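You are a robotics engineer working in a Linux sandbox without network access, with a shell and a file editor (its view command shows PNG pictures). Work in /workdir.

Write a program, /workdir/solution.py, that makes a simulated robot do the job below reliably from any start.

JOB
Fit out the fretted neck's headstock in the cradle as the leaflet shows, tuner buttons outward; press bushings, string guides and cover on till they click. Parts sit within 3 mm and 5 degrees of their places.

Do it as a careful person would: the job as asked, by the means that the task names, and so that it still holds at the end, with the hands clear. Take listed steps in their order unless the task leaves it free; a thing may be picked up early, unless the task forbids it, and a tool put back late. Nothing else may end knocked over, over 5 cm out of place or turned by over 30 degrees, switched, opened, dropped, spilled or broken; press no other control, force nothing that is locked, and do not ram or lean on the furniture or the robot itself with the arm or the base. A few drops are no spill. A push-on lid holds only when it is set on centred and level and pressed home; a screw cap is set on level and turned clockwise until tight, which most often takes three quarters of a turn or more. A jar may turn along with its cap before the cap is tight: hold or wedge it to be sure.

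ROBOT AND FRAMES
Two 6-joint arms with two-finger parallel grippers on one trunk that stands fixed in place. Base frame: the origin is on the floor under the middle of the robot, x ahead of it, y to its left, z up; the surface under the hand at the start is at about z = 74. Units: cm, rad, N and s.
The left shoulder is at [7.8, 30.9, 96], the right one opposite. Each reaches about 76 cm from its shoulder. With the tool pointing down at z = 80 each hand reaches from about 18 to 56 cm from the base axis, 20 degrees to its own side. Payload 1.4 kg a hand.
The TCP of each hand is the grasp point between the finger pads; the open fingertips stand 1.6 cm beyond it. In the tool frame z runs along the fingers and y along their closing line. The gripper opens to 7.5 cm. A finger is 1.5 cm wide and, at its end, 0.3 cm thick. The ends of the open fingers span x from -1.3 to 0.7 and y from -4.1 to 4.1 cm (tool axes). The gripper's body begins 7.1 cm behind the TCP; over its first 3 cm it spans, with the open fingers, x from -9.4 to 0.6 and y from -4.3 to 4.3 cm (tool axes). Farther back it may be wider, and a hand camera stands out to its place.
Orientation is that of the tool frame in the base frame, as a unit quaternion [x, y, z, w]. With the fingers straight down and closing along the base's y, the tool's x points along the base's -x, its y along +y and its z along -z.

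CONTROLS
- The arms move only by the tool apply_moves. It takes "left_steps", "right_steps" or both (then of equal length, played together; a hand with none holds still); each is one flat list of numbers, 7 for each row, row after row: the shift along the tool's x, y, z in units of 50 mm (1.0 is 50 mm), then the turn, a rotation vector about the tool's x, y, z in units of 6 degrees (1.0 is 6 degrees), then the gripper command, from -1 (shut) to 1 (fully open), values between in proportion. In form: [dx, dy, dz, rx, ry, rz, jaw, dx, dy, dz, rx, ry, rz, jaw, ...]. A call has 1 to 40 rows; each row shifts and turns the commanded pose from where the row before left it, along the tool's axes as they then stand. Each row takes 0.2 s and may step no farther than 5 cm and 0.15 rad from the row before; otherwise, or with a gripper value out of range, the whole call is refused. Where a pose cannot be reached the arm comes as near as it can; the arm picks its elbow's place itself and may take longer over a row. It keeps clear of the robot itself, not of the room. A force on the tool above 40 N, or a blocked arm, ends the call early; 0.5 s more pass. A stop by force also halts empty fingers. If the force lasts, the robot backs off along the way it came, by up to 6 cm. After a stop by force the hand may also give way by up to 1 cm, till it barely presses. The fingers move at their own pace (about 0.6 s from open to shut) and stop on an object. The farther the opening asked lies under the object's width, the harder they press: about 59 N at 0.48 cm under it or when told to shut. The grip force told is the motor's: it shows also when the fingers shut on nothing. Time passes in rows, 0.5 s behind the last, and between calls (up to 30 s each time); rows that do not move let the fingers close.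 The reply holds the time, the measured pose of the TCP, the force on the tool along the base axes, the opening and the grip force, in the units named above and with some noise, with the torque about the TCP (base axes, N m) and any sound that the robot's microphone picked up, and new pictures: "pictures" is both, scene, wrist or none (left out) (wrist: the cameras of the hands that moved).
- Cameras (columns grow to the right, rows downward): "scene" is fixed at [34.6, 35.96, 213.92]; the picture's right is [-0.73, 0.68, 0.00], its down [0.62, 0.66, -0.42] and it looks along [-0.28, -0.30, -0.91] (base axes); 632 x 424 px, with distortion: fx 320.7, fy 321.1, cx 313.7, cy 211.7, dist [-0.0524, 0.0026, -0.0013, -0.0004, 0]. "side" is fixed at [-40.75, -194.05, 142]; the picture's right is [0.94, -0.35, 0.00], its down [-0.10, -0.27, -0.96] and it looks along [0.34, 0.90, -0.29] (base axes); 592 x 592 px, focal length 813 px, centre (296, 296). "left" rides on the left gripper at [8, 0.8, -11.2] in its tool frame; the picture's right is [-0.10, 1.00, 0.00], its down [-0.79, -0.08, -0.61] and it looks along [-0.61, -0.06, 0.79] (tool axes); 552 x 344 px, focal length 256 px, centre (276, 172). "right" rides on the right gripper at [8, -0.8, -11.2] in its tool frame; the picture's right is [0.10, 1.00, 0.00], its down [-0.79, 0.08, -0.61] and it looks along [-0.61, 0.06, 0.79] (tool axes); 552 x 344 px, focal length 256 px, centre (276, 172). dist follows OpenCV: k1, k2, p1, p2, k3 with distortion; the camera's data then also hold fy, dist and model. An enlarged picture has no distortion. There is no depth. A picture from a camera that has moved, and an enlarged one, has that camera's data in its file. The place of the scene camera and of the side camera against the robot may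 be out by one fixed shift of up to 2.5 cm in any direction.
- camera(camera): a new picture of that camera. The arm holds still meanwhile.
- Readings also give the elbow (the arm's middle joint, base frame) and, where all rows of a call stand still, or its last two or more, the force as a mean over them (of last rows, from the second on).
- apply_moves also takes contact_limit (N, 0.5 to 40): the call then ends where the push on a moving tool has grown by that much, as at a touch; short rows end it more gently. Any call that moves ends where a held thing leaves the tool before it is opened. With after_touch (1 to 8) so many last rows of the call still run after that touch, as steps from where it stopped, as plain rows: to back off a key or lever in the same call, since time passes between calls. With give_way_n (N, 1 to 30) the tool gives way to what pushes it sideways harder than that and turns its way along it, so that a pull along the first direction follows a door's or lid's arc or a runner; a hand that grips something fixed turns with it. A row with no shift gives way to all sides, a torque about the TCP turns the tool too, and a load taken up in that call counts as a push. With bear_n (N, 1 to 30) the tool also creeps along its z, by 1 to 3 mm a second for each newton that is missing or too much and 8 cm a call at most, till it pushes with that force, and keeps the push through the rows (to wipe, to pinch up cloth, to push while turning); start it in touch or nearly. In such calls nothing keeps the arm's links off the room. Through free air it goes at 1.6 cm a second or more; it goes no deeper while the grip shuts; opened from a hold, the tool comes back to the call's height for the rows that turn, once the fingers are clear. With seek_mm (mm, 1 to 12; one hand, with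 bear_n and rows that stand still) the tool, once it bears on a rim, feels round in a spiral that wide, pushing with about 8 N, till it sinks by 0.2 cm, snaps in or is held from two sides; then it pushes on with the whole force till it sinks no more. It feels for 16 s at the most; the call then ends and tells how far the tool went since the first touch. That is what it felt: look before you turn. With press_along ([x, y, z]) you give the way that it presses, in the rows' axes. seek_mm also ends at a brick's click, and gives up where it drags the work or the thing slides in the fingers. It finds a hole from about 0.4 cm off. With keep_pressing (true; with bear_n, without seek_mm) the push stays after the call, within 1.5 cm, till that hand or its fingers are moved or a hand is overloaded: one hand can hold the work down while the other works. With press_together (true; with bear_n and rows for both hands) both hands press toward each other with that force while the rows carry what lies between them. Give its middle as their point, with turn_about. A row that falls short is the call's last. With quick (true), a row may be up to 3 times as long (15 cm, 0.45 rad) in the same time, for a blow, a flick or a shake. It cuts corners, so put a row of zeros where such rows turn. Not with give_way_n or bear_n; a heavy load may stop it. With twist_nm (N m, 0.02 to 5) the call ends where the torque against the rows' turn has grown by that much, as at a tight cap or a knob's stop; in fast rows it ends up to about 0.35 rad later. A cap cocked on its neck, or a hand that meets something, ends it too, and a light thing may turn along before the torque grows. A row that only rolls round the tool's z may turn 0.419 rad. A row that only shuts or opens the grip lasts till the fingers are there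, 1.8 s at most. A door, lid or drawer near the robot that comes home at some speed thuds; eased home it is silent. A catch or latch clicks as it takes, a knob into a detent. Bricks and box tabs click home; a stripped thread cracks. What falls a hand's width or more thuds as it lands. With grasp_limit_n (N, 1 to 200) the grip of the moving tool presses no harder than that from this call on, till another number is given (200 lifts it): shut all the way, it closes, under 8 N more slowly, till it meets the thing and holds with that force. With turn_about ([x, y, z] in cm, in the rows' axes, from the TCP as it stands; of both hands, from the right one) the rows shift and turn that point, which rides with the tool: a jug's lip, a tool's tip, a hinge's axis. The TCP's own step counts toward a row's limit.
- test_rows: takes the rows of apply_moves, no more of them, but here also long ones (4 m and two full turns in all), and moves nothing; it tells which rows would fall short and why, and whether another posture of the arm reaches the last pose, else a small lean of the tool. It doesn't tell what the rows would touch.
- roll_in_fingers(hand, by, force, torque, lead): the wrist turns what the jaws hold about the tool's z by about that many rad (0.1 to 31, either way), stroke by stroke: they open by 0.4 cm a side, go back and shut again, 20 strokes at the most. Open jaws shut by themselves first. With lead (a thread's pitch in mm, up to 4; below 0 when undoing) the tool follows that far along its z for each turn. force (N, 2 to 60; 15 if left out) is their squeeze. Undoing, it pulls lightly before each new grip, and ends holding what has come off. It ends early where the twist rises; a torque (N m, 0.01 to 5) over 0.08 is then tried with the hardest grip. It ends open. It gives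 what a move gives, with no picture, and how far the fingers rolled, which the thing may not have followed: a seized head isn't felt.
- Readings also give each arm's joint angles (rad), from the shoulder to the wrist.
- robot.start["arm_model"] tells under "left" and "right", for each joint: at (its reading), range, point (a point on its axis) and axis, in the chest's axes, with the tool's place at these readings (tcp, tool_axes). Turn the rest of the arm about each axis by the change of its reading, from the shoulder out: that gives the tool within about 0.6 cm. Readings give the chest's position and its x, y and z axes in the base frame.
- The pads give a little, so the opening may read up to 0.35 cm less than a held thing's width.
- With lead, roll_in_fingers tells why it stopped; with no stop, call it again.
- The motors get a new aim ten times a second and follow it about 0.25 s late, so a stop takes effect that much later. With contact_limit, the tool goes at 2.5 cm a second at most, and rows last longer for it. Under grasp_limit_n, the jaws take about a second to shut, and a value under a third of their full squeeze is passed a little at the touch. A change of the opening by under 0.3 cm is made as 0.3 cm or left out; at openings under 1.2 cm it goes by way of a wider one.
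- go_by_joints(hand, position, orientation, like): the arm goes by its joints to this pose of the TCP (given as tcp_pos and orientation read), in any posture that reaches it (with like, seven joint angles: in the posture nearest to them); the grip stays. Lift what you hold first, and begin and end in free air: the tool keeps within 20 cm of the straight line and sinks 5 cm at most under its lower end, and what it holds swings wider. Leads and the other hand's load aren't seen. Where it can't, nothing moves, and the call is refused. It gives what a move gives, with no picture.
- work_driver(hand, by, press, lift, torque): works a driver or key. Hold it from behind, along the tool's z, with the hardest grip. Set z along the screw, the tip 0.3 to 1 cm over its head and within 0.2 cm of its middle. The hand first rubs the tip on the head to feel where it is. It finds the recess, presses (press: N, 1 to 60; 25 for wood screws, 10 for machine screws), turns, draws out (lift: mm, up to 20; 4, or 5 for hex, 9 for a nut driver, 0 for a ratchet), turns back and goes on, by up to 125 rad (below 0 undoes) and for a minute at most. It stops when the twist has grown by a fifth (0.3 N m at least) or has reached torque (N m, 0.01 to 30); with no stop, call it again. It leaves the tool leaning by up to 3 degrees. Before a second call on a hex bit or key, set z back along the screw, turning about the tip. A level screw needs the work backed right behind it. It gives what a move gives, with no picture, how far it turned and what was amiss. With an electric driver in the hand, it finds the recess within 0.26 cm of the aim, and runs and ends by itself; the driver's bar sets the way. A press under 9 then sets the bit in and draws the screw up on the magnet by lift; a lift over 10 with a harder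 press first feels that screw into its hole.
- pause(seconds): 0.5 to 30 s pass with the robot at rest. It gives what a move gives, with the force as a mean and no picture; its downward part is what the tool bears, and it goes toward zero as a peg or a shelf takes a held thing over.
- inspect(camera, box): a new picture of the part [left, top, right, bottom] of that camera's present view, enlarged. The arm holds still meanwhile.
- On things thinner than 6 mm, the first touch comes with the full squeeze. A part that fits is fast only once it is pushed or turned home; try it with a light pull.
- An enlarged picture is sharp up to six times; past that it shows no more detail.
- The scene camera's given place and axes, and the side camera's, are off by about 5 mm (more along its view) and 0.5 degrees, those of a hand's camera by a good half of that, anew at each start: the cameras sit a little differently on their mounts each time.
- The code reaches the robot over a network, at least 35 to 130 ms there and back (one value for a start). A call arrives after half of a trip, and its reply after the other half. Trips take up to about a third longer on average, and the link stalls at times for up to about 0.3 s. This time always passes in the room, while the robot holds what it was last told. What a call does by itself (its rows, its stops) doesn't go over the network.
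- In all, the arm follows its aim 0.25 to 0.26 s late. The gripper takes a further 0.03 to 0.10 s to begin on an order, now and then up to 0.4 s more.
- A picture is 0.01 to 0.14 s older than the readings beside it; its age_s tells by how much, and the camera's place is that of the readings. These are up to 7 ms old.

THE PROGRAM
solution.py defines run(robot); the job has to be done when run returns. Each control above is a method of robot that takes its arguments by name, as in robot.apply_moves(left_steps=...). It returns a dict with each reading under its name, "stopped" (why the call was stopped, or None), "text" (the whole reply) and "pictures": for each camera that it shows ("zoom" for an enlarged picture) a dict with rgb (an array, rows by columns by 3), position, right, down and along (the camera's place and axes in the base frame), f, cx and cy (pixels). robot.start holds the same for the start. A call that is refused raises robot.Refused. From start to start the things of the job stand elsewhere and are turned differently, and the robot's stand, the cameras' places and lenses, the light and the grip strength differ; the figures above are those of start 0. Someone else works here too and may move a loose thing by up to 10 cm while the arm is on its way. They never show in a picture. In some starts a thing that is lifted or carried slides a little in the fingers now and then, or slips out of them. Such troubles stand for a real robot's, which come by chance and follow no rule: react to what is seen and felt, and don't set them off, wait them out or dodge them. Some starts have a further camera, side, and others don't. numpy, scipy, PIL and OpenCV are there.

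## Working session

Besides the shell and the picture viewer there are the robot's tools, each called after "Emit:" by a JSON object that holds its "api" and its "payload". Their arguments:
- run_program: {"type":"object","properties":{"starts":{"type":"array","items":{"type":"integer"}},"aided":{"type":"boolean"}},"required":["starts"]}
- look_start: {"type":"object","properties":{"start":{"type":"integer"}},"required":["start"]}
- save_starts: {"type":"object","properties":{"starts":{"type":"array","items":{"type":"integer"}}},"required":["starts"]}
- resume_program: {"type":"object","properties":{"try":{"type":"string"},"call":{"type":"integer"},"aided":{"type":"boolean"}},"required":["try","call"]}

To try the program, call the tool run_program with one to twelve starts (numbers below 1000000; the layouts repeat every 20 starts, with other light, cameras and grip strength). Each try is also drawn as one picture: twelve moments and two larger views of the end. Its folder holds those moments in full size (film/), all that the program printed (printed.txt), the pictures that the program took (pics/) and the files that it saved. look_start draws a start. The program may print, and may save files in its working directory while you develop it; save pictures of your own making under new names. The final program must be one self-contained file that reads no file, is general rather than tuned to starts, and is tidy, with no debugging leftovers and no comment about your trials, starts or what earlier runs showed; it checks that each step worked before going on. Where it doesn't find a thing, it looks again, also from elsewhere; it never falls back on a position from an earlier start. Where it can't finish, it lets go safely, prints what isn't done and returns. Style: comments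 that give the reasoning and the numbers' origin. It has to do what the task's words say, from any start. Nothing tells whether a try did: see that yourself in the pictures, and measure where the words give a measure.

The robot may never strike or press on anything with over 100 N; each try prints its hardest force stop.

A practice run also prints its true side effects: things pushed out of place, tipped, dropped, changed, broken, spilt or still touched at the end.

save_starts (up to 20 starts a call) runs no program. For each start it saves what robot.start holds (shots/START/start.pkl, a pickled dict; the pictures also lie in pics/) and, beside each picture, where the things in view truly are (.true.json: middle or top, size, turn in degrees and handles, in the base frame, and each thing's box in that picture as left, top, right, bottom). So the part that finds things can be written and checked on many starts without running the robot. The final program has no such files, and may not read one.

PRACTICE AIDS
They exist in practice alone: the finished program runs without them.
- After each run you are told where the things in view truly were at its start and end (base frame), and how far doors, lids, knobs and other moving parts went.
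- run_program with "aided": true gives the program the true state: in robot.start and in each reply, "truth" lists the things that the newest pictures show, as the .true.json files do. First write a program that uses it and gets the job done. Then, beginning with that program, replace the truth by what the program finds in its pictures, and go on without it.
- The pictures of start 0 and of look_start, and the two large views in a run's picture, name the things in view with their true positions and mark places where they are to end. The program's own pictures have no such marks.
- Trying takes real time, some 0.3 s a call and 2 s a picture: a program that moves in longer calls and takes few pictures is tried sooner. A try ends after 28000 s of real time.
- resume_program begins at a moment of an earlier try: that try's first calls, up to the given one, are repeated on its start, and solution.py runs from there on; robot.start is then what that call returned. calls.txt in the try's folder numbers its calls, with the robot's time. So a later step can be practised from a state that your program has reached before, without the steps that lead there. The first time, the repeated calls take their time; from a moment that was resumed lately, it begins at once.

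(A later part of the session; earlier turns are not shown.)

```bash
cd /workdir && cat src/1_maths.py src/2_shapes.py
```

```text
"""Fit out a guitar headstock: machine heads, neck, bushings, string guides, cover and nut.

The fits leave about half a millimetre, while the arms' readings are out by a centimetre.  So the
program keeps a model of the bench, fits it to the edges in the hand cameras' pictures, and learns
the arms' errors along with the places of the things in one Kalman filter.  One hand works; the
other watches from the side, which gives the depth that a single camera lacks.

Units are cm, rad and N.  Poses are 4 x 4 matrices; a twist is (shift, rotation vector).
"""
import collections
import functools
import re

import cv2
import numpy as np
from scipy.spatial import ConvexHull, cKDTree
from scipy.spatial.transform import Rotation

DEG = np.pi / 180
UP = np.array([0.0, 0.0, 1.0])
norm = np.linalg.norm


class Setback(Exception):
    """A step did not work; it can be tried again after a fresh look, at the given place if there is one."""

    def __init__(self, reason, place=None):
        super().__init__(reason)
        self.place = place


# ------------------------------------------------------------------------------------ poses

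def rot(vector):
    return cv2.Rodrigues(np.asarray(vector, float))[0]


def unrot(R):
    return cv2.Rodrigues(R)[0].ravel()


def pose(R, p):
    T = np.eye(4)
    T[:3, :3], T[:3, 3] = R, p
    return T


def at(x, y, z, yaw=0.0):
    return pose(rot([0, 0, yaw]), [x, y, z])


def twist(x):
    return pose(rot(x[3:]), x[:3])


def untwist(T):
    return np.concatenate([T[:3, 3], unrot(T[:3, :3])])


def inv(T):
    return pose(T[:3, :3].T, -T[:3, :3].T @ T[:3, 3])


def apply(T, points):
    return np.asarray(points, float) @ T[:3, :3].T + T[:3, 3]


def raised(T, height):
    return pose(T[:3, :3], T[:3, 3] + height * UP)


def adjoint(T):
    """Matrix that carries a twist from the frame T into T's parent frame."""
    x, y, z = T[:3, 3]
    A = np.zeros((6, 6))
    A[:3, :3] = A[3:, 3:] = T[:3, :3]
    A[:3, 3:] = np.array([[0, -z, y], [z, 0, -x], [-y, x, 0]]) @ T[:3, :3]
    return A


def unit(v):
    return v / max(norm(v), 1e-9)


def angle(a, b):
    return np.arccos(np.clip(unit(a) @ unit(b), -1, 1))


def bearing(v):
    return np.arctan2(v[1], v[0])


def swing(a, b):
    """Shortest rotation that takes direction a to direction b."""
    axis = np.cross(a, b)
    if norm(axis) < 1e-6:
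        axis = np.cross(a, [1, 0, 0] if abs(unit(a)[0]) < 0.9 else [0, 1, 0])
    return rot(unit(axis) * angle(a, b))


def tool_axes(yaw, pitch):
    """Fingers down, leaning by pitch toward the heading yaw; the camera trails behind them."""
    return rot([0, 0, yaw]) @ rot([0, -pitch, 0]) @ np.diag([-1.0, 1.0, -1.0])


# ----------------------------------------------------------------------------------- shapes

class Solid:
    """A convex body.  If it has a finish, its outline is looked for in pictures."""

    def __init__(self, corners, finish=None):
        self.corners, self.finish = np.asarray(corners, float), finish
        planes = ConvexHull(self.corners).equations
        planes = planes[np.unique(planes.round(3), axis=0, return_index=True)[1]]
        self.normals, self.offsets = planes[:, :3], planes[:, 3]
        self.middle = (self.corners.min(0) + self.corners.max(0)) / 2
        self.radius = norm(self.corners - self.middle, axis=1).max()

    def distance(self, points):
        """Never more than the true distance; negative inside."""
        return (points @ self.normals.T + self.offsets).max(1)

    def hides(self, points, eye, grow):
        """Which points have this body, grown by that much, between them and the eye."""
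        hidden = np.zeros(len(points), bool)
        rays, toward = points - eye, self.middle - eye
        miss = toward @ toward - (rays @ toward) ** 2 / (rays * rays).sum(1)
        near = np.flatnonzero(miss < (self.radius + abs(grow)) ** 2)
        if len(near):
            start = points[near] @ self.normals.T + self.offsets - grow
            slope = self.normals @ eye + self.offsets - grow - start
            cross = -start / np.where(slope == 0, 1e-12, slope)
            enter = np.where(slope < 0, cross, 0).max(1, initial=0)
            hidden[near] = enter < np.where(slope >= 0, cross, 1).min(1, initial=1)
        return hidden

    def skin(self):
        """Points along the edges, close enough that no finger slips between them."""
        step = np.clip(self.radius / 5, 0.25, 2.0)
        faces = self.corners[ConvexHull(self.corners).simplices]
        ends = np.concatenate([faces[:, [0, 1]], faces[:, [1, 2]], faces[:, [2, 0]]])
        points = np.vstack([np.linspace(a, b, 2 + int(norm(b - a) / step)) for a, b in ends])
        return points[np.unique((points / step).round(), axis=0, return_index=True)[1]]


class Shape:
    """Convex solids, and the creases on them that show as edges (n x 2 x 3)."""

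    def __init__(self, solids, creases=()):
        self.solids = list(solids)
        ends = np.concatenate([np.zeros((0, 2, 3)), *creases]).reshape(-1, 3)
        self.creases = np.arange(len(ends)).reshape(-1, 2)
        self.corners = np.vstack([ends] + [s.corners for s in self.solids])
        self.middle = (self.corners.min(0) + self.corners.max(0)) / 2
        self.radius = norm(self.corners - self.middle, axis=1).max()

    def skin(self):
        return np.vstack([s.skin() for s in self.solids])

    def distance(self, points, limit):
        """Least distance of the points from this shape, up to the limit."""
        for solid in self.solids:
            near = points[((points - solid.middle) ** 2).sum(1) < (solid.radius + max(limit, 0)) ** 2]
            if len(near):
                limit = min(limit, solid.distance(near).min())
        return limit


def gap(a, pose_a, b, pose_b, limit):
    """Room between two shapes, up to the limit."""
    T = inv(pose_b) @ pose_a
    if norm(apply(T, a.middle) - b.middle) > a.radius + b.radius + limit:
        return limit
    limit = b.distance(apply(T, a.skin), limit)
    return a.distance(apply(inv(T), b.skin), limit)


def ring(radius, z, x=0.0, y=0.0, sides=24):
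    a = np.arange(sides) * 2 * np.pi / sides
    return np.c_[x + radius * np.cos(a), y + radius * np.sin(a), np.full(sides, z)]


def lathe(*profile, sides=24):
    return np.vstack([ring(r, z, sides=sides) for r, z in profile])


def box(xs, ys, zs, rounding=0.0):
    corners = np.array([[x, y, z] for x in xs for y in ys for z in zs], float)
    if not rounding:
        return corners
    octant = np.array([[1, 0, 0], [0, 1, 0], [0, 0, 1], [1, 1, 0], [1, 0, 1], [0, 1, 1], [1, 1, 1]])
    octant = octant / norm(octant, axis=1)[:, None] - 1
    return np.vstack([c + rounding * octant * np.sign(c - corners.mean(0)) for c in corners])


def level(outline, z):
    return np.c_[np.asarray(outline, float), np.full(len(outline), z)]


def oblong(xs, ys, z):
    return level([(xs[0], ys[0]), (xs[1], ys[0]), (xs[1], ys[1]), (xs[0], ys[1])], z)


def line(points):
    points = np.asarray(points, float)
    return np.stack([points[:-1], points[1:]], 1)


def loop(points):
    return line(np.vstack([points, points[:1]]))


def span(middle, half):
    return middle - half, middle + half


# All sizes below are measured from close-up pictures of the parts.  The frames of the cradle and
# of the neck have their origin under the middle pair of posts, with x toward the headstock's tip.
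BENCH_Z = 74.0
PITCH, ROW = 3.8, 2.4
POSTS = [(i * PITCH, j * ROW) for j in (-1, 1) for i in (-1, 0, 1)]

BOARD_TOP, BOARD_HALF, BOARD_END, BOARD_LENGTH = 1.97, 6.62, 9.69, 69.05
PLATE_TOP, PLATE_BACK, PLATE_FRONT, PLATE_HALF, POCKET_HALF = 2.33, -6.78, 7.18, 6.18, 1.08
SADDLE_BACK, SADDLE_FRONT, SADDLE_GAP, SADDLE_HALF, SADDLE_TOP = -55.36, -49.3, 2.77, 4.61, 4.37
TUNER_HALF, TUNER_HEIGHT = 0.97, 1.07


def cradle_shape():
    board_x, board_y = (BOARD_END - BOARD_LENGTH, BOARD_END), span(0, BOARD_HALF)
    plate_x, plate_y, plate_z = (PLATE_BACK, PLATE_FRONT), span(0, PLATE_HALF), (BOARD_TOP, PLATE_TOP)
    saddle_x, floor = (SADDLE_BACK, SADDLE_FRONT), BOARD_TOP + TUNER_HEIGHT
    # The plate is a lattice of bars round the pockets, so that their floors count as seen.
    cuts_x = np.r_[PLATE_BACK, np.ravel([span(i * PITCH, POCKET_HALF) for i in (-1, 0, 1)]), PLATE_FRONT]
    cuts_y = np.r_[-PLATE_HALF, span(-ROW, POCKET_HALF), span(ROW, POCKET_HALF), PLATE_HALF]
    solids = [box(board_x, board_y, (0, BOARD_TOP)), box(saddle_x, span(0, SADDLE_GAP), (BOARD_TOP, floor))]
    solids += [box(xs, plate_y, plate_z) for xs in cuts_x.reshape(-1, 2)]
    solids += [box(plate_x, ys, plate_z) for ys in cuts_y.reshape(-1, 2)]
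    creases = [loop(oblong(span(x, POCKET_HALF), span(y, POCKET_HALF), z)) for x, y in POSTS for z in plate_z]
    creases += [loop(oblong(plate_x, plate_y, z)) for z in plate_z]
    creases += [loop(oblong(board_x, board_y, BOARD_TOP)), loop(oblong(saddle_x, span(0, SADDLE_GAP), floor))]
    for side in (-1, 1):
        inner, lip, outer = side * SADDLE_GAP, side * (SADDLE_GAP + 0.5), side * SADDLE_HALF
        solids.append(np.vstack([box(saddle_x, (inner, outer), (BOARD_TOP, SADDLE_TOP - 0.5)),
                                 oblong(saddle_x, (lip, outer), SADDLE_TOP)]))
        creases += [loop(oblong(saddle_x, (lip, outer), SADDLE_TOP)),
                    loop(oblong(saddle_x, (inner, outer), BOARD_TOP))]
    return Shape(map(Solid, solids), creases)


BLOCK_X, BLOCK_Y, BLOCK_TOP = 19.2, -1.4, 1.32        # its usual place by the cradle
BLOCK_HALF_X, BLOCK_HALF_Y = 5.2, 7.83
PEG_X, PEG_STEP_X, PEG_Y, PEG_STEP_Y, PEG_RADIUS, PEG_TOP = -0.21, 3.2, 5.48, 3.5, 0.26, 2.19
RAIL_X, RAIL_Y, RAIL_HALF, RAIL_GAP, RAIL_TOP = 1.8, -5.34, 1.61, 0.51, 1.54


def block_shape():
    xs, ys = span(0, BLOCK_HALF_X), span(0, BLOCK_HALF_Y)
    peg = lathe((PEG_RADIUS, BLOCK_TOP), (PEG_RADIUS, PEG_TOP - 0.1), (PEG_RADIUS / 2, PEG_TOP), sides=12)
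    solids = [Solid(box(xs, ys, (0, BLOCK_TOP)))]
    solids += [Solid(peg + [PEG_X + i * PEG_STEP_X, PEG_Y - j * PEG_STEP_Y, 0], 'wood')
               for i in (0, 1) for j in (0, 1, 2)]
    solids += [Solid(box(span(RAIL_X, RAIL_HALF), span(y, 0.12), (BLOCK_TOP, RAIL_TOP)), 'wood')
               for y in span(RAIL_Y, RAIL_GAP)]
    holes = [loop(ring(0.25, BLOCK_TOP, PEG_X - PEG_STEP_X, PEG_Y - j * PEG_STEP_Y, 12)) for j in (0, 1)]
    return Shape(solids, [loop(oblong(xs, ys, BLOCK_TOP))] + holes)


HEAD_TOP, HOLE_RADIUS = 1.36, 0.5
GUIDE_X, GUIDE_Y, GUIDE_HOLE = -1.9, 1.2, 0.23
RECESS_X, RECESS_HALF_X, RECESS_HALF_Y = -5.3, 1.16, 0.49
RAMP_FOOT, RAMP_KNEE, RAMP_TOP = -7.21, -8.49, 2.29
SLOT_X, SLOT_HALF, SLOT_FLOOR = -9.3, 0.34, 1.87
FRETBOARD_TOP, NECK_HALF, HEEL_X, HEEL_HALF = 2.41, 2.13, -56.25, 2.81
HEAD_OUTLINE = [(-7.51, 2.31), (-5.64, 4.00), (5.89, 3.68), (6.50, 0.99), (7.86, -1.20),
                (5.29, -3.67), (-5.68, -3.96), (-7.50, -2.30)]


def neck_shape():
    across, (back, front) = span(0, NECK_HALF), span(SLOT_X, SLOT_HALF)
    board = [(back, NECK_HALF), (HEEL_X, HEEL_HALF), (HEEL_X, -HEEL_HALF), (back, -NECK_HALF)]
    solids = [np.vstack([level(HEAD_OUTLINE, 0), level(HEAD_OUTLINE, HEAD_TOP)]),
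              np.vstack([box((front, RAMP_FOOT), across, (0, HEAD_TOP)), oblong((front, RAMP_KNEE), across, RAMP_TOP)]),
              box((back, front), across, (0, SLOT_FLOOR)),
              np.vstack([level(board, 0.8), level(board, FRETBOARD_TOP)]),
              box((HEEL_X, HEEL_X + 8), span(0, HEEL_HALF - 0.1), (0, 0.8))]
    creases = [loop(ring(HOLE_RADIUS, HEAD_TOP, x, y)) for x, y in POSTS]
    creases += [loop(ring(GUIDE_HOLE, HEAD_TOP, GUIDE_X, y, 16)) for y in span(0, GUIDE_Y)]
    creases += [loop(oblong(span(RECESS_X, RECESS_HALF_X), span(0, RECESS_HALF_Y), HEAD_TOP)),
                line(level(HEAD_OUTLINE, HEAD_TOP)), loop(level(board, FRETBOARD_TOP)),
                loop(oblong((front, RAMP_KNEE), across, RAMP_TOP))]
    creases += [line([(x, -NECK_HALF, z), (x, NECK_HALF, z)])
                for x, z in ((back, SLOT_FLOOR), (front, SLOT_FLOOR), (RAMP_FOOT, HEAD_TOP))]
    return Shape(map(Solid, solids), creases)


COLLAR_RADIUS, COLLAR_TOP, POST_RADIUS, POST_KNEE, POST_TIP, POST_TOP = 0.46, 1.53, 0.29, 3.51, 0.22, 3.77
SHAFT_RADIUS, SHAFT_Z, BUTTON_HALF, BUTTON_NEAR, BUTTON_FAR, BUTTON_THICK = 0.19, 0.79, 0.9, 2.2, 3.39, 0.28


def tuner_shape():
    """A machine head: origin under the post, button toward +y."""
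    shaft = lathe((SHAFT_RADIUS, TUNER_HALF - 0.05), (SHAFT_RADIUS, BUTTON_NEAR + 0.1), sides=12)
    return Shape([
        Solid(box(span(0, TUNER_HALF), span(0, TUNER_HALF), (0, TUNER_HEIGHT), 0.12), 'gold'),
        Solid(lathe((COLLAR_RADIUS, TUNER_HEIGHT - 0.05), (COLLAR_RADIUS, COLLAR_TOP - 0.1),
                    (POST_RADIUS, COLLAR_TOP), sides=16), 'gold'),
        Solid(lathe((POST_RADIUS, COLLAR_TOP - 0.05), (POST_RADIUS, POST_KNEE), (POST_TIP, POST_TOP)), 'steel'),
        Solid(shaft[:, [0, 2, 1]] + SHAFT_Z * UP, 'gold'),
        Solid(box(span(0, BUTTON_HALF), (BUTTON_NEAR, BUTTON_FAR), span(SHAFT_Z, BUTTON_THICK), 0.25), 'pale')])


SLEEVE_RADIUS, SLEEVE_TOP, FLANGE_RADIUS, FLANGE_KNEE = 0.41, 0.75, 0.72, 1.09
BUSHING_RIM, BUSHING_TOP, BORE_RADIUS = 0.63, 1.23, 0.32


def bushing_shape():
    return Shape([Solid(lathe((SLEEVE_RADIUS, 0), (SLEEVE_RADIUS, SLEEVE_TOP + 0.05)), 'gold'),
                  Solid(lathe((FLANGE_RADIUS, SLEEVE_TOP), (FLANGE_RADIUS, FLANGE_KNEE),
                              (BUSHING_RIM, BUSHING_TOP), sides=32), 'gold')],
                 [loop(ring(BORE_RADIUS, z)) for z in (0, BUSHING_TOP)] + [loop(ring(BUSHING_RIM, BUSHING_TOP))])


PIN_RADIUS, PIN_TOP, STEP_RADIUS, STEP_TOP = 0.19, 0.78, 0.38, 1.08
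KNOB_RADIUS, KNOB_KNEE, KNOB_RIM, KNOB_TOP = 0.59, 1.58, 0.42, 1.7


def guide_shape():
    return Shape([Solid(lathe((PIN_RADIUS / 2, 0), (PIN_RADIUS, 0.15), (PIN_RADIUS, PIN_TOP + 0.05), sides=16), 'steel'),
                  Solid(lathe((STEP_RADIUS, PIN_TOP), (STEP_RADIUS, STEP_TOP + 0.05)), 'steel'),
                  Solid(lathe((KNOB_RADIUS, STEP_TOP), (KNOB_RADIUS, KNOB_KNEE), (KNOB_RIM, KNOB_TOP), sides=32), 'steel')],
                 [loop(ring(KNOB_RIM, KNOB_TOP)), loop(ring(KNOB_RADIUS, KNOB_KNEE))])


TAB_HALF_X, TAB_HALF_Y, TAB_TOP, COVER_HALF_X, COVER_HALF_Y, COVER_TOP = 1.12, 0.39, 0.67, 1.7, 0.94, 1.2


def cover_shape():
    layers = []
    for inset, z in ((0, TAB_TOP), (0, COVER_TOP - 0.17), (0.05, COVER_TOP - 0.05), (0.17, COVER_TOP)):
        disc = ring(COVER_HALF_Y - inset, z, sides=32)
        layers += [disc[disc[:, 0] * side > -0.01] + [side * (COVER_HALF_X - COVER_HALF_Y), 0, 0] for side in (-1, 1)]
    return Shape([Solid(box(span(0, TAB_HALF_X), span(0, TAB_HALF_Y), (0, TAB_TOP + 0.05), 0.05), 'pale'),
                  Solid(np.vstack(layers), 'pale')])


NUT_HALF_X, NUT_HALF_Y, NUT_TOP, GROOVE_STEP = 0.3, 2.15, 1.11, 0.7


def nut_shape():
    xs, ys = span(0, NUT_HALF_X), span(0, NUT_HALF_Y)
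    grooves = [line([(x, i * GROOVE_STEP + side * 0.05, NUT_TOP) for x in xs]) for i in np.arange(6) - 2.5 for side in (-1, 1)]
    return Shape([Solid(box(xs, ys, (0, NUT_TOP)), 'pale')], [loop(oblong(xs, ys, NUT_TOP))] + grooves)


# A finger's cross-sections from the tip back: tool z, x of the back and front edges, and y of the
# inner and outer faces, counted from half the opening.
FINGER = [(1.6, -0.4, 0.62, -0.02, 0.286), (-1.16, -2.9, 0.65, 0.07, 0.763), (-3.5, -5.05, 0.66, 0.23, 1.73),
          (-7.1, -9.4, 0.66, 0.3, 3.2)]
TIP_Z, TIP_BACK, TIP_FRONT = FINGER[0][:3]


def finger_shape(side):
    """One finger; its creases are the edges that outline it in its own hand's camera."""
    cuts = np.array([oblong((back, front), (side * inner, side * outer), z) for z, back, front, inner, outer in FINGER])
    creases = [line(cuts[0, :3]), line(cuts[:3, 0]), line(cuts[:3, 2])]
    return Shape([Solid(cuts[i:i + 2].reshape(-1, 3)) for i in range(len(cuts) - 1)], creases)


FINGERS = {side: finger_shape(side) for side in (-1, 1)}
# The gripper's body, its motor and the camera on its stalk, each 0.6 cm larger than it is.
HAND_BODY = Shape(map(Solid, [box((-10, 1.2), span(0, 5.6), (-10.7, -6.6)), box((-8.2, -0.6), span(0, 3.8), (-18, -10)),
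                              box((-1, 10.6), span(0, 2.6), (-14.5, -9.6))]))
GRIPPER = Shape(HAND_BODY.solids[:1])
# What stands round the cradle, in its frame, each 1 cm larger than it is: the window sill that
# overhangs the heel end, the leaflet on its stand, and the wall.
ROOM = Shape(map(Solid, [box((-75, -17.8), (-30, -6.2), (18.5, 25.5)),
                         np.vstack([oblong((-14.5, 30), (-30, -10), 0), oblong((-14.5, 30), (-30, -20), 30)]),
                         box((-75, 50), (-40, -24.5), (0, 60))]))
BENCH_X, BENCH_Y = (-62.0, 33.0), (-10.8, 25.8)       # the part of the top that is open from above
# The robot's own platform and mast, in the base frame.
TRUNK = Shape(map(Solid, [box((-14, 13), span(0, 44), (80, 89.5)), box((-8, 3), span(0, 5), (89, 150))]))
```

```bash
cd /workdir && cat src/4_arm.py
```

```text
# ------------------------------------------------------------------------------------- arms

class Kinematics:
    """One arm's geometry, restated at a posture with the fingers straight down."""

    MOVING = [0, 1, 3, 4, 5, 6]                       # the third reading belongs to no joint
    NEUTRAL = np.array([0, 0, 90, 90, 90, 0]) * DEG

    def __init__(self, model, chest):
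        take = lambda key: np.array(model[key], float)[self.MOVING]
        self.zero, self.limits, self.points = take('at'), take('range'), take('point') + chest
        self.axes = take('axis') / norm(take('axis'), axis=1)[:, None]
        self.tool = pose(rot(unrot(np.array(model['tool_axes'], float).T.copy())), np.add(model['tcp'], chest))
        self.tool, self.axes, self.points = self.chain(self.NEUTRAL)
        self.zero = self.NEUTRAL
        # The last two axes meet in the wrist point; links in the arm's plane are complex numbers.
        wrist = np.r_[self.points[5, :2], self.points[4, 2]]
        self.wrist = apply(inv(self.tool), wrist)
        plane = [complex(p[0] - self.points[0, 0], p[2]) for p in (*self.points[1:4], wrist)]
        self.shoulder, self.links = plane[0], np.diff(plane)
        self.signs = np.sign([self.axes[0, 2], self.axes[4, 0], self.axes[5, 2]])

    def chain(self, q):
        """The tool's pose, and each joint's axis and a point on it."""
        R, p, axes, points = np.eye(3), np.zeros(3), [], []
        for axis, point, turned in zip(self.axes, self.points, q - self.zero):
            axes.append(R @ axis)
            points.append(R @ point + p)
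            R = R @ rot(axis * turned)
            p = points[-1] - R @ point
        return pose(R, p) @ self.tool, np.array(axes), np.array(points)

    def forward(self, q):
        return self.chain(q)[0]

    def jacobian(self, q, point):
        """Shift of a point carried by the tool, and the tool's turn, for each joint."""
        _, axes, points = self.chain(q)
        return np.vstack([np.cross(axes, point - points).T, axes.T])

    def solve(self, poses):
        """Joints for many poses at once (elbow up), and how nearly each stretches the arm straight."""
        wrist = poses[:, :3, :3] @ self.wrist + poses[:, :3, 3]
        dx, dy = (wrist[:, :2] - self.points[0, :2]).T
        heading = np.arctan2(dy, dx)
        E = Rotation.from_rotvec(-heading[:, None] * UP).as_matrix() @ poses[:, :3, :3] @ self.tool[:3, :3].T
        lean = np.arctan2(E[:, 0, 2], E[:, 2, 2])
        upper, fore, hand = self.links
        reach = np.hypot(dx, dy) + 1j * wrist[:, 2] - hand * np.exp(-1j * lean) - self.shoulder
        bend = (abs(upper) ** 2 + abs(reach) ** 2 - abs(fore) ** 2) / (2 * abs(upper) * abs(reach))
        elbow = abs(upper) * np.exp(1j * (np.angle(reach) + np.arccos(np.clip(bend, -1, 1))))
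        first, second = np.angle(upper / elbow), np.angle(fore / (reach - elbow))
        turned = np.c_[self.signs[0] * heading, first, second - first, lean - second,
                       self.signs[1] * np.arcsin(np.clip(-E[:, 1, 2], -1, 1)),
                       self.signs[2] * np.arctan2(E[:, 1, 0], E[:, 1, 1])]
        return self.NEUTRAL + turned, abs(reach) / (abs(upper) + abs(fore))

    def refine(self, T, q):
        for _ in range(3):
            now = self.forward(q)
            J = self.jacobian(q, now[:3, 3])
            miss = np.r_[T[:3, 3] - now[:3, 3], unrot(T[:3, :3] @ now[:3, :3].T)]
            q = q + np.linalg.solve(J.T @ J + 1e-6 * np.eye(6), J.T @ miss)
        return q


class Arm:
    """Moves one soft arm, and knows where its hand truly is as well as the filter does."""

    OPEN = 7.5
    STIFFNESS = np.array([75, 75, 75, 20, 10, 10]) * 100.0        # N cm per rad, from pressing on a board
    FRICTION = np.array([8, 26, 14, 16, 16, 14]) / 1000           # how far each joint trails its command
    # The readings' errors, six numbers each: a joint's zero; its play, taken up against the friction;
    # its give under weight; its play, taken up by weight; a rest that changes as the joint turns;
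    # then the twists of the camera on its mount and of the arm's foot.
    ZERO, DRAG, SAG, PLAY, REST, MOUNT, FOOT = (slice(i, i + 6) for i in range(0, 42, 6))
    USUAL = np.r_[np.zeros(6), np.array([-0.15, -0.1, -0.05, -0.05, -0.1, -0.05]) * DEG, np.zeros(30)]
    DOUBT = np.r_[np.array([0.8, 1.2, 1.2, 2.5, 2.5, 2.5,
                            0.1, 0.07, 0.07, 0.1, 0.1, 0.1,
                            0, 0.1, 0.15, 0.3, 0.5, 0.5,
                            0, 0, 0, 0.15, 0.2, 0.2,
                            0.08, 0.08, 0.1, 0.15, 0.2, 0.2]) * DEG,
                  [0.2, 0.2, 0.45], [0.35 * DEG] * 3, [0.12] * 3, [0.15 * DEG] * 3]

    def __init__(self, robot, side, belief):
        self.robot, self.side, self.belief = robot, side, belief
        start = robot.start
        self.kin = Kinematics(start['arm_model'][side], np.round(start['chest position']))
        self.foot = self.kin.points[0]
        self.errors, self.slot = self.USUAL.copy(), belief.add(self, np.diag(self.DOUBT ** 2))
        self.command = self.read_pose(start)
        self.aim = self.q = self.kin.refine(self.command, np.array(start[side + '_joint angles'])[self.kin.MOVING])
        picture = start['pictures'][side]
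        self.mount = inv(self.command) @ self.camera_pose(picture)
        self.optics = np.array(picture['rgb'].shape[1::-1]), picture['f'], np.array([picture['cx'], picture['cy']])
        self.ahead, self.behind = self.FRICTION.copy(), -self.FRICTION
        self.pulse = np.full(6, 1.3)
        self.opening, self.held, self.heard = self.OPEN, None, ''
        self.read(start)

    def read_pose(self, reply):
        return pose(Rotation.from_quat(reply[self.side + '_orientation']).as_matrix(), reply[self.side + '_tcp_pos'])

    @staticmethod
    def camera_pose(picture):
        return pose(rot(unrot(np.c_[picture['right'], picture['down'], picture['along']])), picture['position'])

    def read(self, reply):
        self.width = reply[self.side + '_width']
        self.force = np.array(reply[self.side + '_contact_force'], float)
        # Joint angles are told to 1 mrad only; the TCP's place is finer, so they are bent to fit it.
        q = np.array(reply[self.side + '_joint angles'])[self.kin.MOVING]
        place = self.kin.forward(q)[:3, 3]
        J = self.kin.jacobian(q, place)[:3]
        self.arrive(q + J.T @ np.linalg.solve(J @ J.T + 100 * np.eye(3), reply[self.side + '_tcp_pos'] - place), 0.02)

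    def arrive(self, q, jolt=0.0):
        """The unexplained rest of each joint's error is forgotten over about 0.2 rad of travel, or by a jolt."""
        keep = np.ones(len(self.errors))
        keep[self.REST] = np.exp(-abs(q - self.q) / 0.2 - jolt)
        self.errors *= keep
        self.belief.fade(self.slot, keep, self.DOUBT)
        self.q = q
        self.correct(0)

    def correct(self, change):
        self.errors += change
        self.terms = self.error_terms(self.q, self.aim - self.q)
        self.true_q = self.q + (self.terms * self.errors[:30].reshape(5, 6)).sum(0)
        self.stand = at(*self.foot) @ twist(self.errors[self.FOOT]) @ at(*-self.foot)
        self.tool = self.stand @ self.kin.forward(self.true_q)
        self.lens = self.mount @ twist(self.errors[self.MOUNT])
        self.camera = self.tool @ self.lens

    def error_terms(self, q, lag):
        """What each kind of joint error is multiplied by.  Weights are rough: only their trend counts."""
        T, axes, points = self.kin.chain(q)
        masses = [(1, 15.0, points[1:3].mean(0)), (2, 10.0, points[2:4].mean(0)), (3, 4.5, points[3:5].mean(0)),
                  (4, 4.0, points[5]), (5, 7.0, apply(T, [-4, 0, -11]))]
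        torque = np.zeros(6)
        for last, weight, centre in masses:
            torque[:last + 1] += np.einsum('ij,ij->i', axes, np.cross(centre - points, -weight * UP))[:last + 1] / 100
        return np.array([np.ones(6), np.tanh(2 * (lag - self.centre) / self.FRICTION),
                         torque - [0, 8, 4, 0, 0, 0], np.tanh(torque / 0.05), np.ones(6)])

    @property
    def pose(self):
        return self.tool

    @property
    def centre(self):
        return (self.ahead + self.behind) / 2

    def sensitivity(self, camera=False):
        """Twist of the tool (or the camera) in the base frame for each number in the filter."""
        J = np.zeros((6, len(self.belief.P)))
        own = J[:, self.slot]
        own[:, :30] = np.tile(self.kin.jacobian(self.true_q, np.zeros(3)), 5) * self.terms.ravel()
        own[:, self.FOOT] = adjoint(at(*self.foot))
        if camera:
            own[:, self.MOUNT] = adjoint(self.camera)
        return J

    def strain(self, poses, margin=0.1):
        """A cost for each tool pose that grows toward the arm's limits; infinite within the margin (rad)."""
        q, stretch = self.kin.solve(inv(self.stand) @ np.reshape(poses, (-1, 4, 4)))
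        q = q - self.errors[self.ZERO]
        room = np.minimum(q - self.kin.limits[:, 0], self.kin.limits[:, 1] - q).min(1)
        cost = 3 * np.clip(0.35 - room, 0, 1) + 15 * np.clip(stretch - 0.9, 0, 1)
        cost += 0.5 * (q[:, 4] - np.pi / 2) ** 2 + 0.1 * q[:, 5] ** 2
        return np.where((room > margin) & (stretch < 0.99 - 0.15 * margin), cost, np.inf).reshape(np.shape(poses)[:-2])

    def joints_for(self, T):
        """The readings at which the hand is truly at this pose."""
        T = inv(self.stand) @ T
        q = self.kin.refine(T, self.kin.solve(T[None])[0][0])
        return q - (self.error_terms(q, self.centre) * self.errors[:30].reshape(5, 6)).sum(0)

    def rows(self, aims):
        """Rows that lead the commanded pose through these joint angles, within a row's limits."""
        rows, steps, command, last = [], [], self.command, self.aim
        for aim in aims:
            whole = untwist(inv(command) @ self.kin.forward(aim))
            count = 1 + int(max(norm(whole[:3]) / 4.2, norm(whole[3:]) / 0.125))
            for between in np.linspace(last, aim, count + 1)[1:]:
                T = self.kin.forward(between)
                x = untwist(inv(command) @ T)
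                rows.append([*(x[:3] / 5), *(x[3:] / (6 * DEG)), 2 * self.opening / self.OPEN - 1])
                steps.append((between, T))
                command = T
            last = aim
        return np.array(rows), steps

    def allows(self, aims):
        """Whether the robot finds these rows in reach and clear of itself."""
        rows = self.rows(aims)[0]
        if len(rows) > 40:
            return True
        return 'fall short' not in self.robot.test_rows(**{self.side + '_steps': rows.ravel().tolist()})['text']

    def send(self, aims, **options):
        rows, steps = self.rows(aims)
        for i in range(0, len(rows), 40):
            reply = self.robot.apply_moves(**{self.side + '_steps': rows[i:i + 40].ravel().tolist()}, pictures='none', **options)
            why = reply['stopped']
            row = re.search(r'row (\d+)', why or '')
            self.aim, self.command = steps[i + int(row[1]) - 1] if row else steps[i:i + 40][-1]
            if why and 'measured one' in why:
                self.command = self.read_pose(reply)
                self.aim = self.kin.refine(self.command, np.array(reply[self.side + '_joint angles'])[self.kin.MOVING])
            self.heard += reply['text']
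            self.read(reply)
            if why:
                raise Setback(f'the {self.side} arm {why}')

    def effort(self, q, force, point):
        """How far the command must lead each joint to push with this force at a point in the tool's frame."""
        return self.kin.jacobian(q, apply(self.kin.forward(q), point))[:3].T @ force / self.STIFFNESS

    def bias(self, q):
        """The lead that bears a held thing's weight."""
        if self.held is None or not self.held.kind.weight:
            return np.zeros(6)
        return self.effort(q, self.held.kind.weight * UP, apply(self.held.T, self.held.kind.balance))

    def follow(self, path, pace=1.0, free=True):
        """Takes the joints along a path, easing in and out, each led by its friction.

        It ends with the command amid the friction band, so that nothing creeps on.  A move through free
        air also shows how large the friction is at present."""
        path = np.vstack([self.q, path])
        poses = [self.kin.forward(q) for q in path]
        moves = [untwist(inv(a) @ b) for a, b in zip(poses, poses[1:])]
        length = np.r_[0, np.cumsum([max(norm(x[:3]) / 4, norm(x[3:]) / 0.11, 1e-6) for x in moves])]
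        count = int(1.6 * length[-1] / pace) + 4
        along = length[-1] * (1 - np.cos(np.pi * np.arange(1, count + 1) / count)) / 2
        stops = np.array([np.interp(along, length, joint) for joint in path.T]).T
        way, run, anchor, aims = np.zeros(6), np.zeros(6), self.q, []
        for i, q in enumerate(stops):
            coming = stops[min(i + 2, count - 1)] - anchor
            new = np.where(abs(coming) > 0.002, np.sign(coming), way)
            run = np.where(new == way, run, 0) + abs(q - anchor) * (abs(coming) > 0.002)
            way, anchor = new, np.where(abs(coming) > 0.002, q, anchor)
            aims.append(q + self.bias(q) + np.select([way > 0, way < 0], [self.ahead, self.behind], self.centre))
        load = self.bias(path[-1])
        self.send(aims + [aims[-1], aims[-1], path[-1] + load + self.centre])
        if free:
            lag = aims[-1] - load - self.q
            centre, band = self.centre, (self.ahead - self.behind) / 2
            surplus = np.clip(lag - centre - way * band, -0.02, 0.02) * (run > 0.012)
            band = np.clip(band + 0.25 * way * surplus, 0.6 * self.FRICTION, 1.7 * self.FRICTION)
            self.ahead, self.behind = centre + 0.25 * surplus + band, centre + 0.25 * surplus - band

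    def straight(self, start, end):
        """Poses on a straight line, turning as the joints would, which keeps within their ranges."""
        x = untwist(inv(start) @ end)
        count = 2 + int(max(norm(x[:3]) / 2.5, norm(x[3:]) / 0.15))
        a, b = self.kin.solve(inv(self.stand) @ np.array([start, end]))[0]
        poses = [pose((self.stand @ self.kin.forward(q))[:3, :3], p)
                 for q, p in zip(np.linspace(a, b, count), np.linspace(start[:3, 3], end[:3, 3], count))]
        return poses[1:-1] + [end]

    def move(self, T, pace=1.0, within=0.3, free=True):
        """Goes straight to a true pose, and makes up what the friction left over."""
        self.follow([self.joints_for(P) for P in self.straight(self.tool, T)], pace, free)
        for _ in range(3 if free else 0):
            miss = untwist(inv(T) @ self.tool)
            if norm(miss[:3]) + 5 * norm(miss[3:]) < within:
                break
            self.follow([self.joints_for(T)])

    def motion(self, points):
        """How points in the tool's frame move for each joint's turn (n x 3 x 6)."""
        return np.array([self.kin.jacobian(self.true_q, point)[:3] for point in apply(self.tool, points)])

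    def correction(self, T, points):
        """Turns of the shoulder and the wrist that best bring these points to where they are with the tool at T."""
        J = self.motion(points).reshape(-1, 6) * [0, 1, 0, 1, 1, 1]
        miss = (apply(T, points) - apply(self.tool, points)).ravel()
        return np.linalg.solve(J.T @ J + 0.1 * np.eye(6), J.T @ miss)

    def toward(self, T):
        return self.joints_for(T) - self.joints_for(self.tool)

    def creep(self, change, points, within):
        """Turns joints by less than one stick-slip jump (about 6 mrad), till the points are within that many cm.

        A command that passes the friction for a single row moves a joint by a milliradian or two."""
        goal = self.q + change
        within = np.maximum(within / np.maximum(norm(self.motion(points), axis=1).max(0), 1), 0.0006)
        active = abs(change) > within
        for _ in range(12):
            left = goal - self.q
            active &= abs(left) > within
            if not active.any():
                break
            rest, before = self.q + self.bias(self.q) + self.centre, self.q
            height = self.pulse * (self.ahead - self.behind) / 2 + 1.5 * np.minimum(abs(left), 0.015)
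            self.send([rest + active * np.sign(left) * height, rest])
            share = (self.q - before) / np.where(active, left, 1)
            self.pulse += active * np.select([share < 0.3, share < 0.6, share > 1.3], [0.2, 0.05, -0.2], 0)
            self.pulse = np.clip(self.pulse, 0.6, 3.5)

    def push(self, change, force, point, wiggle=0.0):
        """Turns the joints by this much, bearing down with up to that force if something resists.

        If it still resists, the wrist can circle by a few mrad (wiggle) to find the way in."""
        goal = self.q + change
        moving = np.sign(change) * (abs(change) > 0.001)
        edge = self.bias(goal) + np.select([moving > 0, moving < 0], [self.ahead, self.behind], self.centre)
        lead = self.effort(goal, -force * UP, point)
        arrived = lambda: (goal - self.q) @ change < 0.2 * change @ change
        self.send(np.linspace(self.q, goal, 5)[[1, 2, 3, 4, 4]] + edge)
        for share in (0.3, 0.6, 1.0):
            if not arrived():
                self.send([goal + edge + share * lead] * 2)
        if wiggle and not arrived():
            middle = np.where([0, 0, 0, 1, 1, 0], self.q + self.bias(goal) + self.centre + lead, self.aim)
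            band, phases = (self.ahead - self.behind) / 2, np.arange(1, 29) * 2 * np.pi / 7
            self.send([middle + (band + wiggle * np.sin(a / 8)) * [0, 0, 0, np.cos(a), np.sin(a), 0] for a in phases] + [middle])
        self.relax()

    def bear(self, force, point):
        """Presses straight down with a point of the tool that rests on something."""
        lead = self.effort(self.q, -force * UP, point)
        end = self.q + self.centre + lead + np.clip(lead, -self.FRICTION, self.FRICTION)
        self.send(np.linspace(self.aim, end, 4)[[1, 2, 3, 3]])
        self.arrive(self.q, jolt=0.3)

    def relax(self):
        """Brings the command back amid the friction band, where no joint is driven."""
        end = self.q + self.bias(self.q) + self.centre
        self.send(np.linspace(self.aim, end, 3 + int(abs(end - self.aim).max() / 0.06))[1:])

    def grip(self, opening, **options):
        self.opening = float(np.clip(opening, 0, self.OPEN))
        self.send([self.aim] * 3, **options)

    def fingers(self, T=None, width=None):
        T, width = self.tool if T is None else T, self.width if width is None else width
        return [(FINGERS[side], T @ at(0, side * width / 2, 0)) for side in (-1, 1)]

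    def balls(self, T):
        """Centres and radii of balls that cover the arm and the hand when the tool is at T."""
        _, axes, points = self.kin.chain(self.kin.solve((inv(self.stand) @ T)[None])[0][0])
        arm = [points[2], *np.linspace(points[2], points[3], 5)[1:], points[4] + 1.5 * self.kin.signs[1] * axes[4], points[5]]
        hand = apply(T, [(-0.5, 0, -0.5), (-2, 0, -5), (-6.5, 0, -8), (-2, 0, -9), (2, 0, -12), (8, 0, -12)])
        return np.vstack([arm, hand]), np.array([5, 4, 4, 4, 4.2, 4.2, 4, 2.5 + self.width / 3, 5, 5.5, 5.5, 2.5, 3])
```

```bash
cd /workdir && cat src/3_vision.py
```

```text
# ----------------------------------------------------------------------------------- vision

FINISHES = ['gold', 'pale', 'steel']


def peak(score, cell):
    """The shift in pixels at which a map of votes is highest."""
    return cell * (np.array(np.unravel_index(score.argmax(), score.shape)[::-1]) - len(score) // 2)


class View:
    """One picture, prepared for finding edges.  Poses here are in the camera's frame."""

    def __init__(self, picture):
        self.rgb = np.asarray(picture['rgb'], np.float32)
        self.f, self.centre = picture['f'], np.array([picture['cx'], picture['cy']]) - 0.5
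        self.size = np.array(self.rgb.shape[1::-1])
        # Edges in brightness and in two colour differences, relative to the local brightness, so
        # that exposure and colour cast hardly matter.
        red, green, blue = cv2.split(cv2.GaussianBlur(self.rgb, (0, 0), 0.8))
        light = (red + green + blue) / 3
        scale = 1 / (cv2.GaussianBlur(light, (0, 0), 6) + 25)
        self.tensor = 0
        for layer in (light, 2 * (red - green), 1.5 * (green - blue)):
            gx, gy = (cv2.Sobel(layer, -1, i, 1 - i, scale=1 / 8) * scale for i in (1, 0))
            self.tensor = self.tensor + cv2.merge([gx * gx, gx * gy, gy * gy])
        # Grain sets the strength below which an edge counts for little.
        grain = np.sqrt(np.median((self.tensor[::4, ::4, 0] + self.tensor[::4, ::4, 2])))
        self.soft = max(0.025, 2.5 * grain)
        self.coarse = {}

    def project(self, points):
        return points[..., :2] / np.maximum(points[..., 2:], 0.1) * self.f + self.centre

    def inside(self, pixels, border=4):
        return ((pixels >= border) & (pixels < self.size - border)).all(-1)

    def fill(self, mask, corners, value):
        """Paints the outline of a convex body."""
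        corners = corners[corners[:, 2] > 1]
        if len(corners) > 2:
            hull = cv2.convexHull(np.clip(self.project(corners), -5000, 5000).astype(np.float32))
            cv2.fillConvexPoly(mask, hull.round().astype(np.int32), value)

    def edges(self, shape, T, screens=(), step=4.0):
        """Visible points on a shape's edges (in its own frame), and their normals in the picture.

        Each screen is a shape, its pose and a margin."""
        corners = apply(T, shape.corners)
        flat = self.project(corners)
        pairs, first = [shape.creases], shape.creases.size
        for solid in shape.solids:
            last = first + len(solid.corners)
            if solid.finish and corners[first:last, 2].min() > 2:
                hull = first + cv2.convexHull(flat[first:last].astype(np.float32), returnPoints=False)[:, 0]
                pairs.append(np.c_[hull, np.roll(hull, -1)])
            first = last
        pairs = np.concatenate(pairs)
        pairs = pairs[corners[pairs, 2].max(1) > 2.5]
        ends, depth = shape.corners[pairs], corners[pairs, 2]
        for i in (0, 1):                              # cut off what runs on behind the camera
            part = np.clip((2 - depth[:, i]) / np.maximum(depth[:, 1 - i] - depth[:, i], 1e-9), 0, 1)
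            ends[:, i] += part[:, None] * (ends[:, 1 - i] - ends[:, i])
            depth[:, i] = np.maximum(depth[:, i], 2)
        run = np.diff(self.project(apply(T, ends)), axis=1)[:, 0]
        length = np.maximum(norm(run, axis=1), 1e-6)
        total = np.r_[0, np.cumsum(length)]
        along = np.arange(step / 2, total[-1], step)
        k = np.searchsorted(total, along) - 1
        part = (along - total[k]) / length[k]
        part = part * depth[k, 0] / (part * depth[k, 0] + (1 - part) * depth[k, 1])
        points = ends[k, 0] + part[:, None] * (ends[k, 1] - ends[k, 0])
        seen = np.flatnonzero(self.inside(self.project(apply(T, points))))
        for other, pose_other, margin in [(shape, T, -0.015), *screens]:
            back = inv(pose_other)
            local = apply(back @ T, points[seen])
            for solid in other.solids:
                clear = ~solid.hides(local, back[:3, 3], margin)
                seen, local = seen[clear], local[clear]
        points, k = points[seen], k[seen]
        pixels, normals = self.project(apply(T, points)), np.c_[run[k, 1], -run[k, 0]] / length[k, None]
        # Edges that run together in the picture count once.
        i, j = cKDTree(pixels).query_pairs(np.hypot(1.5, 0.55 * step), output_type='ndarray').T
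        same = (abs((normals[i] * normals[j]).sum(1)) > 0.85) & (abs(((pixels[i] - pixels[j]) * normals[i]).sum(1)) < 1.5)
        return np.delete(points, j[same], 0), np.delete(normals, j[same], 0)

    def search(self, pixels, normals, reach):
        """How far along its normal each point has a like edge, and how clear that edge is (0 to 1)."""
        t = np.arange(-np.ceil(2 * reach + 2), np.ceil(2 * reach + 2) + 0.1, 0.5)
        probes = (pixels[:, None] + t[:, None] * normals[:, None]).astype(np.float32)
        g = cv2.remap(self.tensor, probes[..., 0], probes[..., 1], cv2.INTER_LINEAR)
        nx, ny = normals[:, :1], normals[:, 1:]
        e = np.sqrt(np.maximum((g[..., 0] - g[..., 2]) * (nx * nx - ny * ny) + 4 * g[..., 1] * nx * ny, 0))
        worth = np.zeros_like(e)
        worth[:, 1:-1] = (e[:, 1:-1] >= e[:, :-2]) & (e[:, 1:-1] > e[:, 2:])
        worth *= e / (e + self.soft) * np.exp(-0.5 * (t / reach) ** 2)
        i, k = np.arange(len(e)), np.clip(worth.argmax(1), 2, len(t) - 3)
        a, b, c = e[i, k - 2], e[i, k], e[i, k + 2]
        vertex = np.clip(0.5 * (a - c) / np.minimum(a - 2 * b + c, -1e-6), -0.5, 0.5)
        return t[k] + vertex, (worth[i, k] > 0) * b * b / (b * b + self.soft ** 2)

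    def edge_maps(self, cell):
        """Coarse maps of the edges in each of eight directions, less their local mean."""
        if cell not in self.coarse:
            maps = []
            for a in np.arange(8) * np.pi / 4:
                e = np.maximum(self.tensor @ np.float32([np.cos(a), 2 * np.sin(a), -np.cos(a)]), 0)
                e = cv2.dilate(e / (e + (1.5 * self.soft) ** 2), np.ones((cell | 1, cell | 1), np.uint8))
                e = self.shrink(e, cell)
                maps.append(e - 0.7 * cv2.blur(e, (15, 15)))
            self.coarse[cell] = np.array(maps)
        return self.coarse[cell]

    def votes(self, maps, layers, pixels, cells, cell):
        """For each shift of up to so many cells, the sum of the maps at the points.

        Each point reads one layer, which is given by its number or, for edge maps, by a normal."""
        if layers.ndim == 2:
            layers = np.round(bearing(layers.T) * 8 / np.pi).astype(int) % 8
        spots = ((pixels + 0.5) // cell).astype(int)
        low = spots.min(0) - cells
        window = self.crop(maps, low, spots.max(0) + cells + 1)
        shifts = np.lib.stride_tricks.sliding_window_view(window, (2 * cells + 1,) * 2, (1, 2))
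        x, y = (spots - cells - low).T
        return shifts[layers, y, x].sum(0)

    def surface(self, shape, T, step):
        """A grid of pixels on a shape, and the finish that shows at each."""
        corners = self.project(apply(T, shape.corners))
        low = corners.min(0)
        labels = np.zeros(((corners.max(0) - low) / step + 2).astype(int)[::-1], np.uint8)
        for solid in sorted(shape.solids, key=lambda solid: -norm(apply(T, solid.middle))):
            hull = cv2.convexHull(((self.project(apply(T, solid.corners)) - low) / step).astype(np.float32))
            inner = hull.mean(0) + (hull - hull.mean(0)) * 0.85
            cv2.fillConvexPoly(labels, (16 * inner).astype(np.int32), 1 + FINISHES.index(solid.finish), shift=4)
        y, x = np.nonzero(labels)
        return low + step * np.c_[x, y], labels[y, x] - 1

    def shrink(self, image, cell):
        w, h = self.size // cell
        return cv2.resize(image[:h * cell, :w * cell], (int(w), int(h)), interpolation=cv2.INTER_AREA)

    @staticmethod
    def crop(maps, low, high):
        """The part of the maps between two corners (x, y), filled up with zeros."""
        out = np.zeros((len(maps), high[1] - low[1], high[0] - low[0]), np.float32)
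        (x0, y0), (x1, y1) = np.maximum(low, 0), np.minimum(high, maps.shape[:0:-1])
        if x1 > x0 and y1 > y0:
            out[:, y0 - low[1]:y1 - low[1], x0 - low[0]:x1 - low[0]] = maps[:, y0:y1, x0:x1]
        return out

    def motion(self, T, points):
        """Pixels of the points, and how they move under a twist of the shape (n x 2 x 6)."""
        X = apply(T, points)
        slope = np.zeros((len(X), 2, 3))
        slope[:, 0, 0] = slope[:, 1, 1] = self.f / X[:, 2]
        slope[:, :, 2] = -self.f * X[:, :2] / X[:, 2:] ** 2
        slope = slope @ T[:3, :3]
        return self.project(X), np.concatenate([slope, np.cross(points[:, None], slope)], 2)


class Fit:
    """A shape brought onto a picture's edges, from an expected pose with a covariance of its twist."""

    def __init__(self, view, shape, expected, covariance, screens=()):
        self.view, self.shape, self.screens = view, shape, screens
        self.expected, self.covariance = expected, covariance
        self.T, self.support, self.count = expected, 0.0, 0
        points, normals = view.edges(shape, expected, screens)
        if len(points) < 12:
            return
        self.slack = self.model_error(points)
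        self.covariance = covariance + self.slack
        J = view.motion(expected, points)[1]
        spread = np.sqrt(np.einsum('nij,jk,nik->n', J, self.covariance, J).mean())
        reaches = [2.5, 2, 1.5, 1.2, 1.2]
        if spread > 2.5:
            cell = int(np.clip(spread / 7, 2, 6))
            self.T = self.sweep(points, normals, J, spread, cell)
            reaches = [2 * cell, 1.5 * cell, 1.5 * cell, cell + 1, 3] + reaches
        self.settle(reaches)

    def model_error(self, points):
        """Covariance for what no number of edge points averages out: shading, blur, size errors.

        A third of a pixel plus 0.1 mm sideways; turn and distance follow from that over the extent."""
        middle = points.mean(0)
        extent = max(np.sqrt(((points - middle) ** 2).sum(1).mean()), 0.3)
        eye = inv(self.expected)[:3, 3]
        distance = norm(middle - eye)
        blur = 0.01 + 0.3 * distance / self.view.f
        A = adjoint(pose(swing(UP, middle - eye), middle))
        sigma = np.array([0.7, 0.7, distance / extent, 1.5 / extent, 1.5 / extent, 1 / extent]) * blur
        return (A * sigma ** 2) @ A.T

    def sweep(self, points, normals, J, spread, cell):
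        """Best shift of the whole outline, tried for the likeliest changes of its form."""
        values, vectors = np.linalg.eigh(self.covariance)
        root = vectors * np.sqrt(np.maximum(values, 0))
        mean = J.mean(0) @ root
        _, sizes, modes = np.linalg.svd(((J @ root) - mean).reshape(-1, 6) / np.sqrt(len(J)), full_matrices=False)
        grids = [np.linspace(-2.2, 2.2, 2 * n + 1) if n else [0.0]
                 for n in np.minimum((1.2 * sizes[:3] / cell).astype(int), [4, 2, 1])]
        cells = int(min(3 * spread, 100) / cell) + 1
        shifts = np.stack(np.meshgrid(*[np.arange(-cells, cells + 1) * cell] * 2), -1)
        stiffness = np.linalg.inv(mean @ mean.T + cell ** 2 * np.eye(2))
        odds = np.einsum('...i,ij,...j', shifts, stiffness, shifts)
        best = (-np.inf, None)
        for amounts in np.stack(np.meshgrid(*grids), -1).reshape(-1, 3):
            moved = (J @ root - mean) @ (amounts @ modes[:3])
            pixels = self.view.project(apply(self.expected, points)) + moved
            score = self.view.votes(self.view.edge_maps(cell), normals, pixels, cells, cell) / len(points)
            score -= 0.004 * (odds + amounts @ amounts)
            if score.max() > best[0]:
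                best = (score.max(), moved + shifts.reshape(-1, 2)[score.argmax()])
        goal, T = self.view.project(apply(self.expected, points)) + best[1], self.expected
        for _ in range(3):
            pixels, J = self.view.motion(T, points)
            J = J.reshape(-1, 6)
            T = self.step(T, J.T @ J * 0.1, J.T @ (goal - pixels).ravel() * 0.1)
        return T

    def step(self, T, information, pull):
        x = untwist(inv(self.expected) @ T)
        gain = np.linalg.solve(np.eye(6) + self.covariance @ information, self.covariance)
        return self.expected @ twist(gain @ (pull + information @ x))

    def settle(self, reaches):
        for i, reach in enumerate(reaches):
            if i in (0, len(reaches) - 4):
                points, normals = self.view.edges(self.shape, self.T, self.screens)
                if len(points) < 12:
                    return
            pixels, J = self.view.motion(self.T, points)
            offset, clear = self.view.search(pixels, normals, reach)
            J = np.einsum('ni,nij->nj', normals, J)
            weight = clear / (1 + (offset / (0.7 * reach)) ** 2) ** 2
            self.information, self.pull = J.T @ (J * weight[:, None]), J.T @ (weight * offset)
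            if i < len(reaches) - 1:
                self.T = self.step(self.T, self.information, self.pull)
        self.pixels, self.match = np.clip(pixels, 0, self.view.size - 1), clear * np.exp(-0.5 * (offset / 1.1) ** 2)
        self.count, self.support = len(points), self.match.mean()
        x = untwist(inv(self.expected) @ self.T)
        self.surprise = np.sqrt(x @ np.linalg.solve(self.covariance, x))
```

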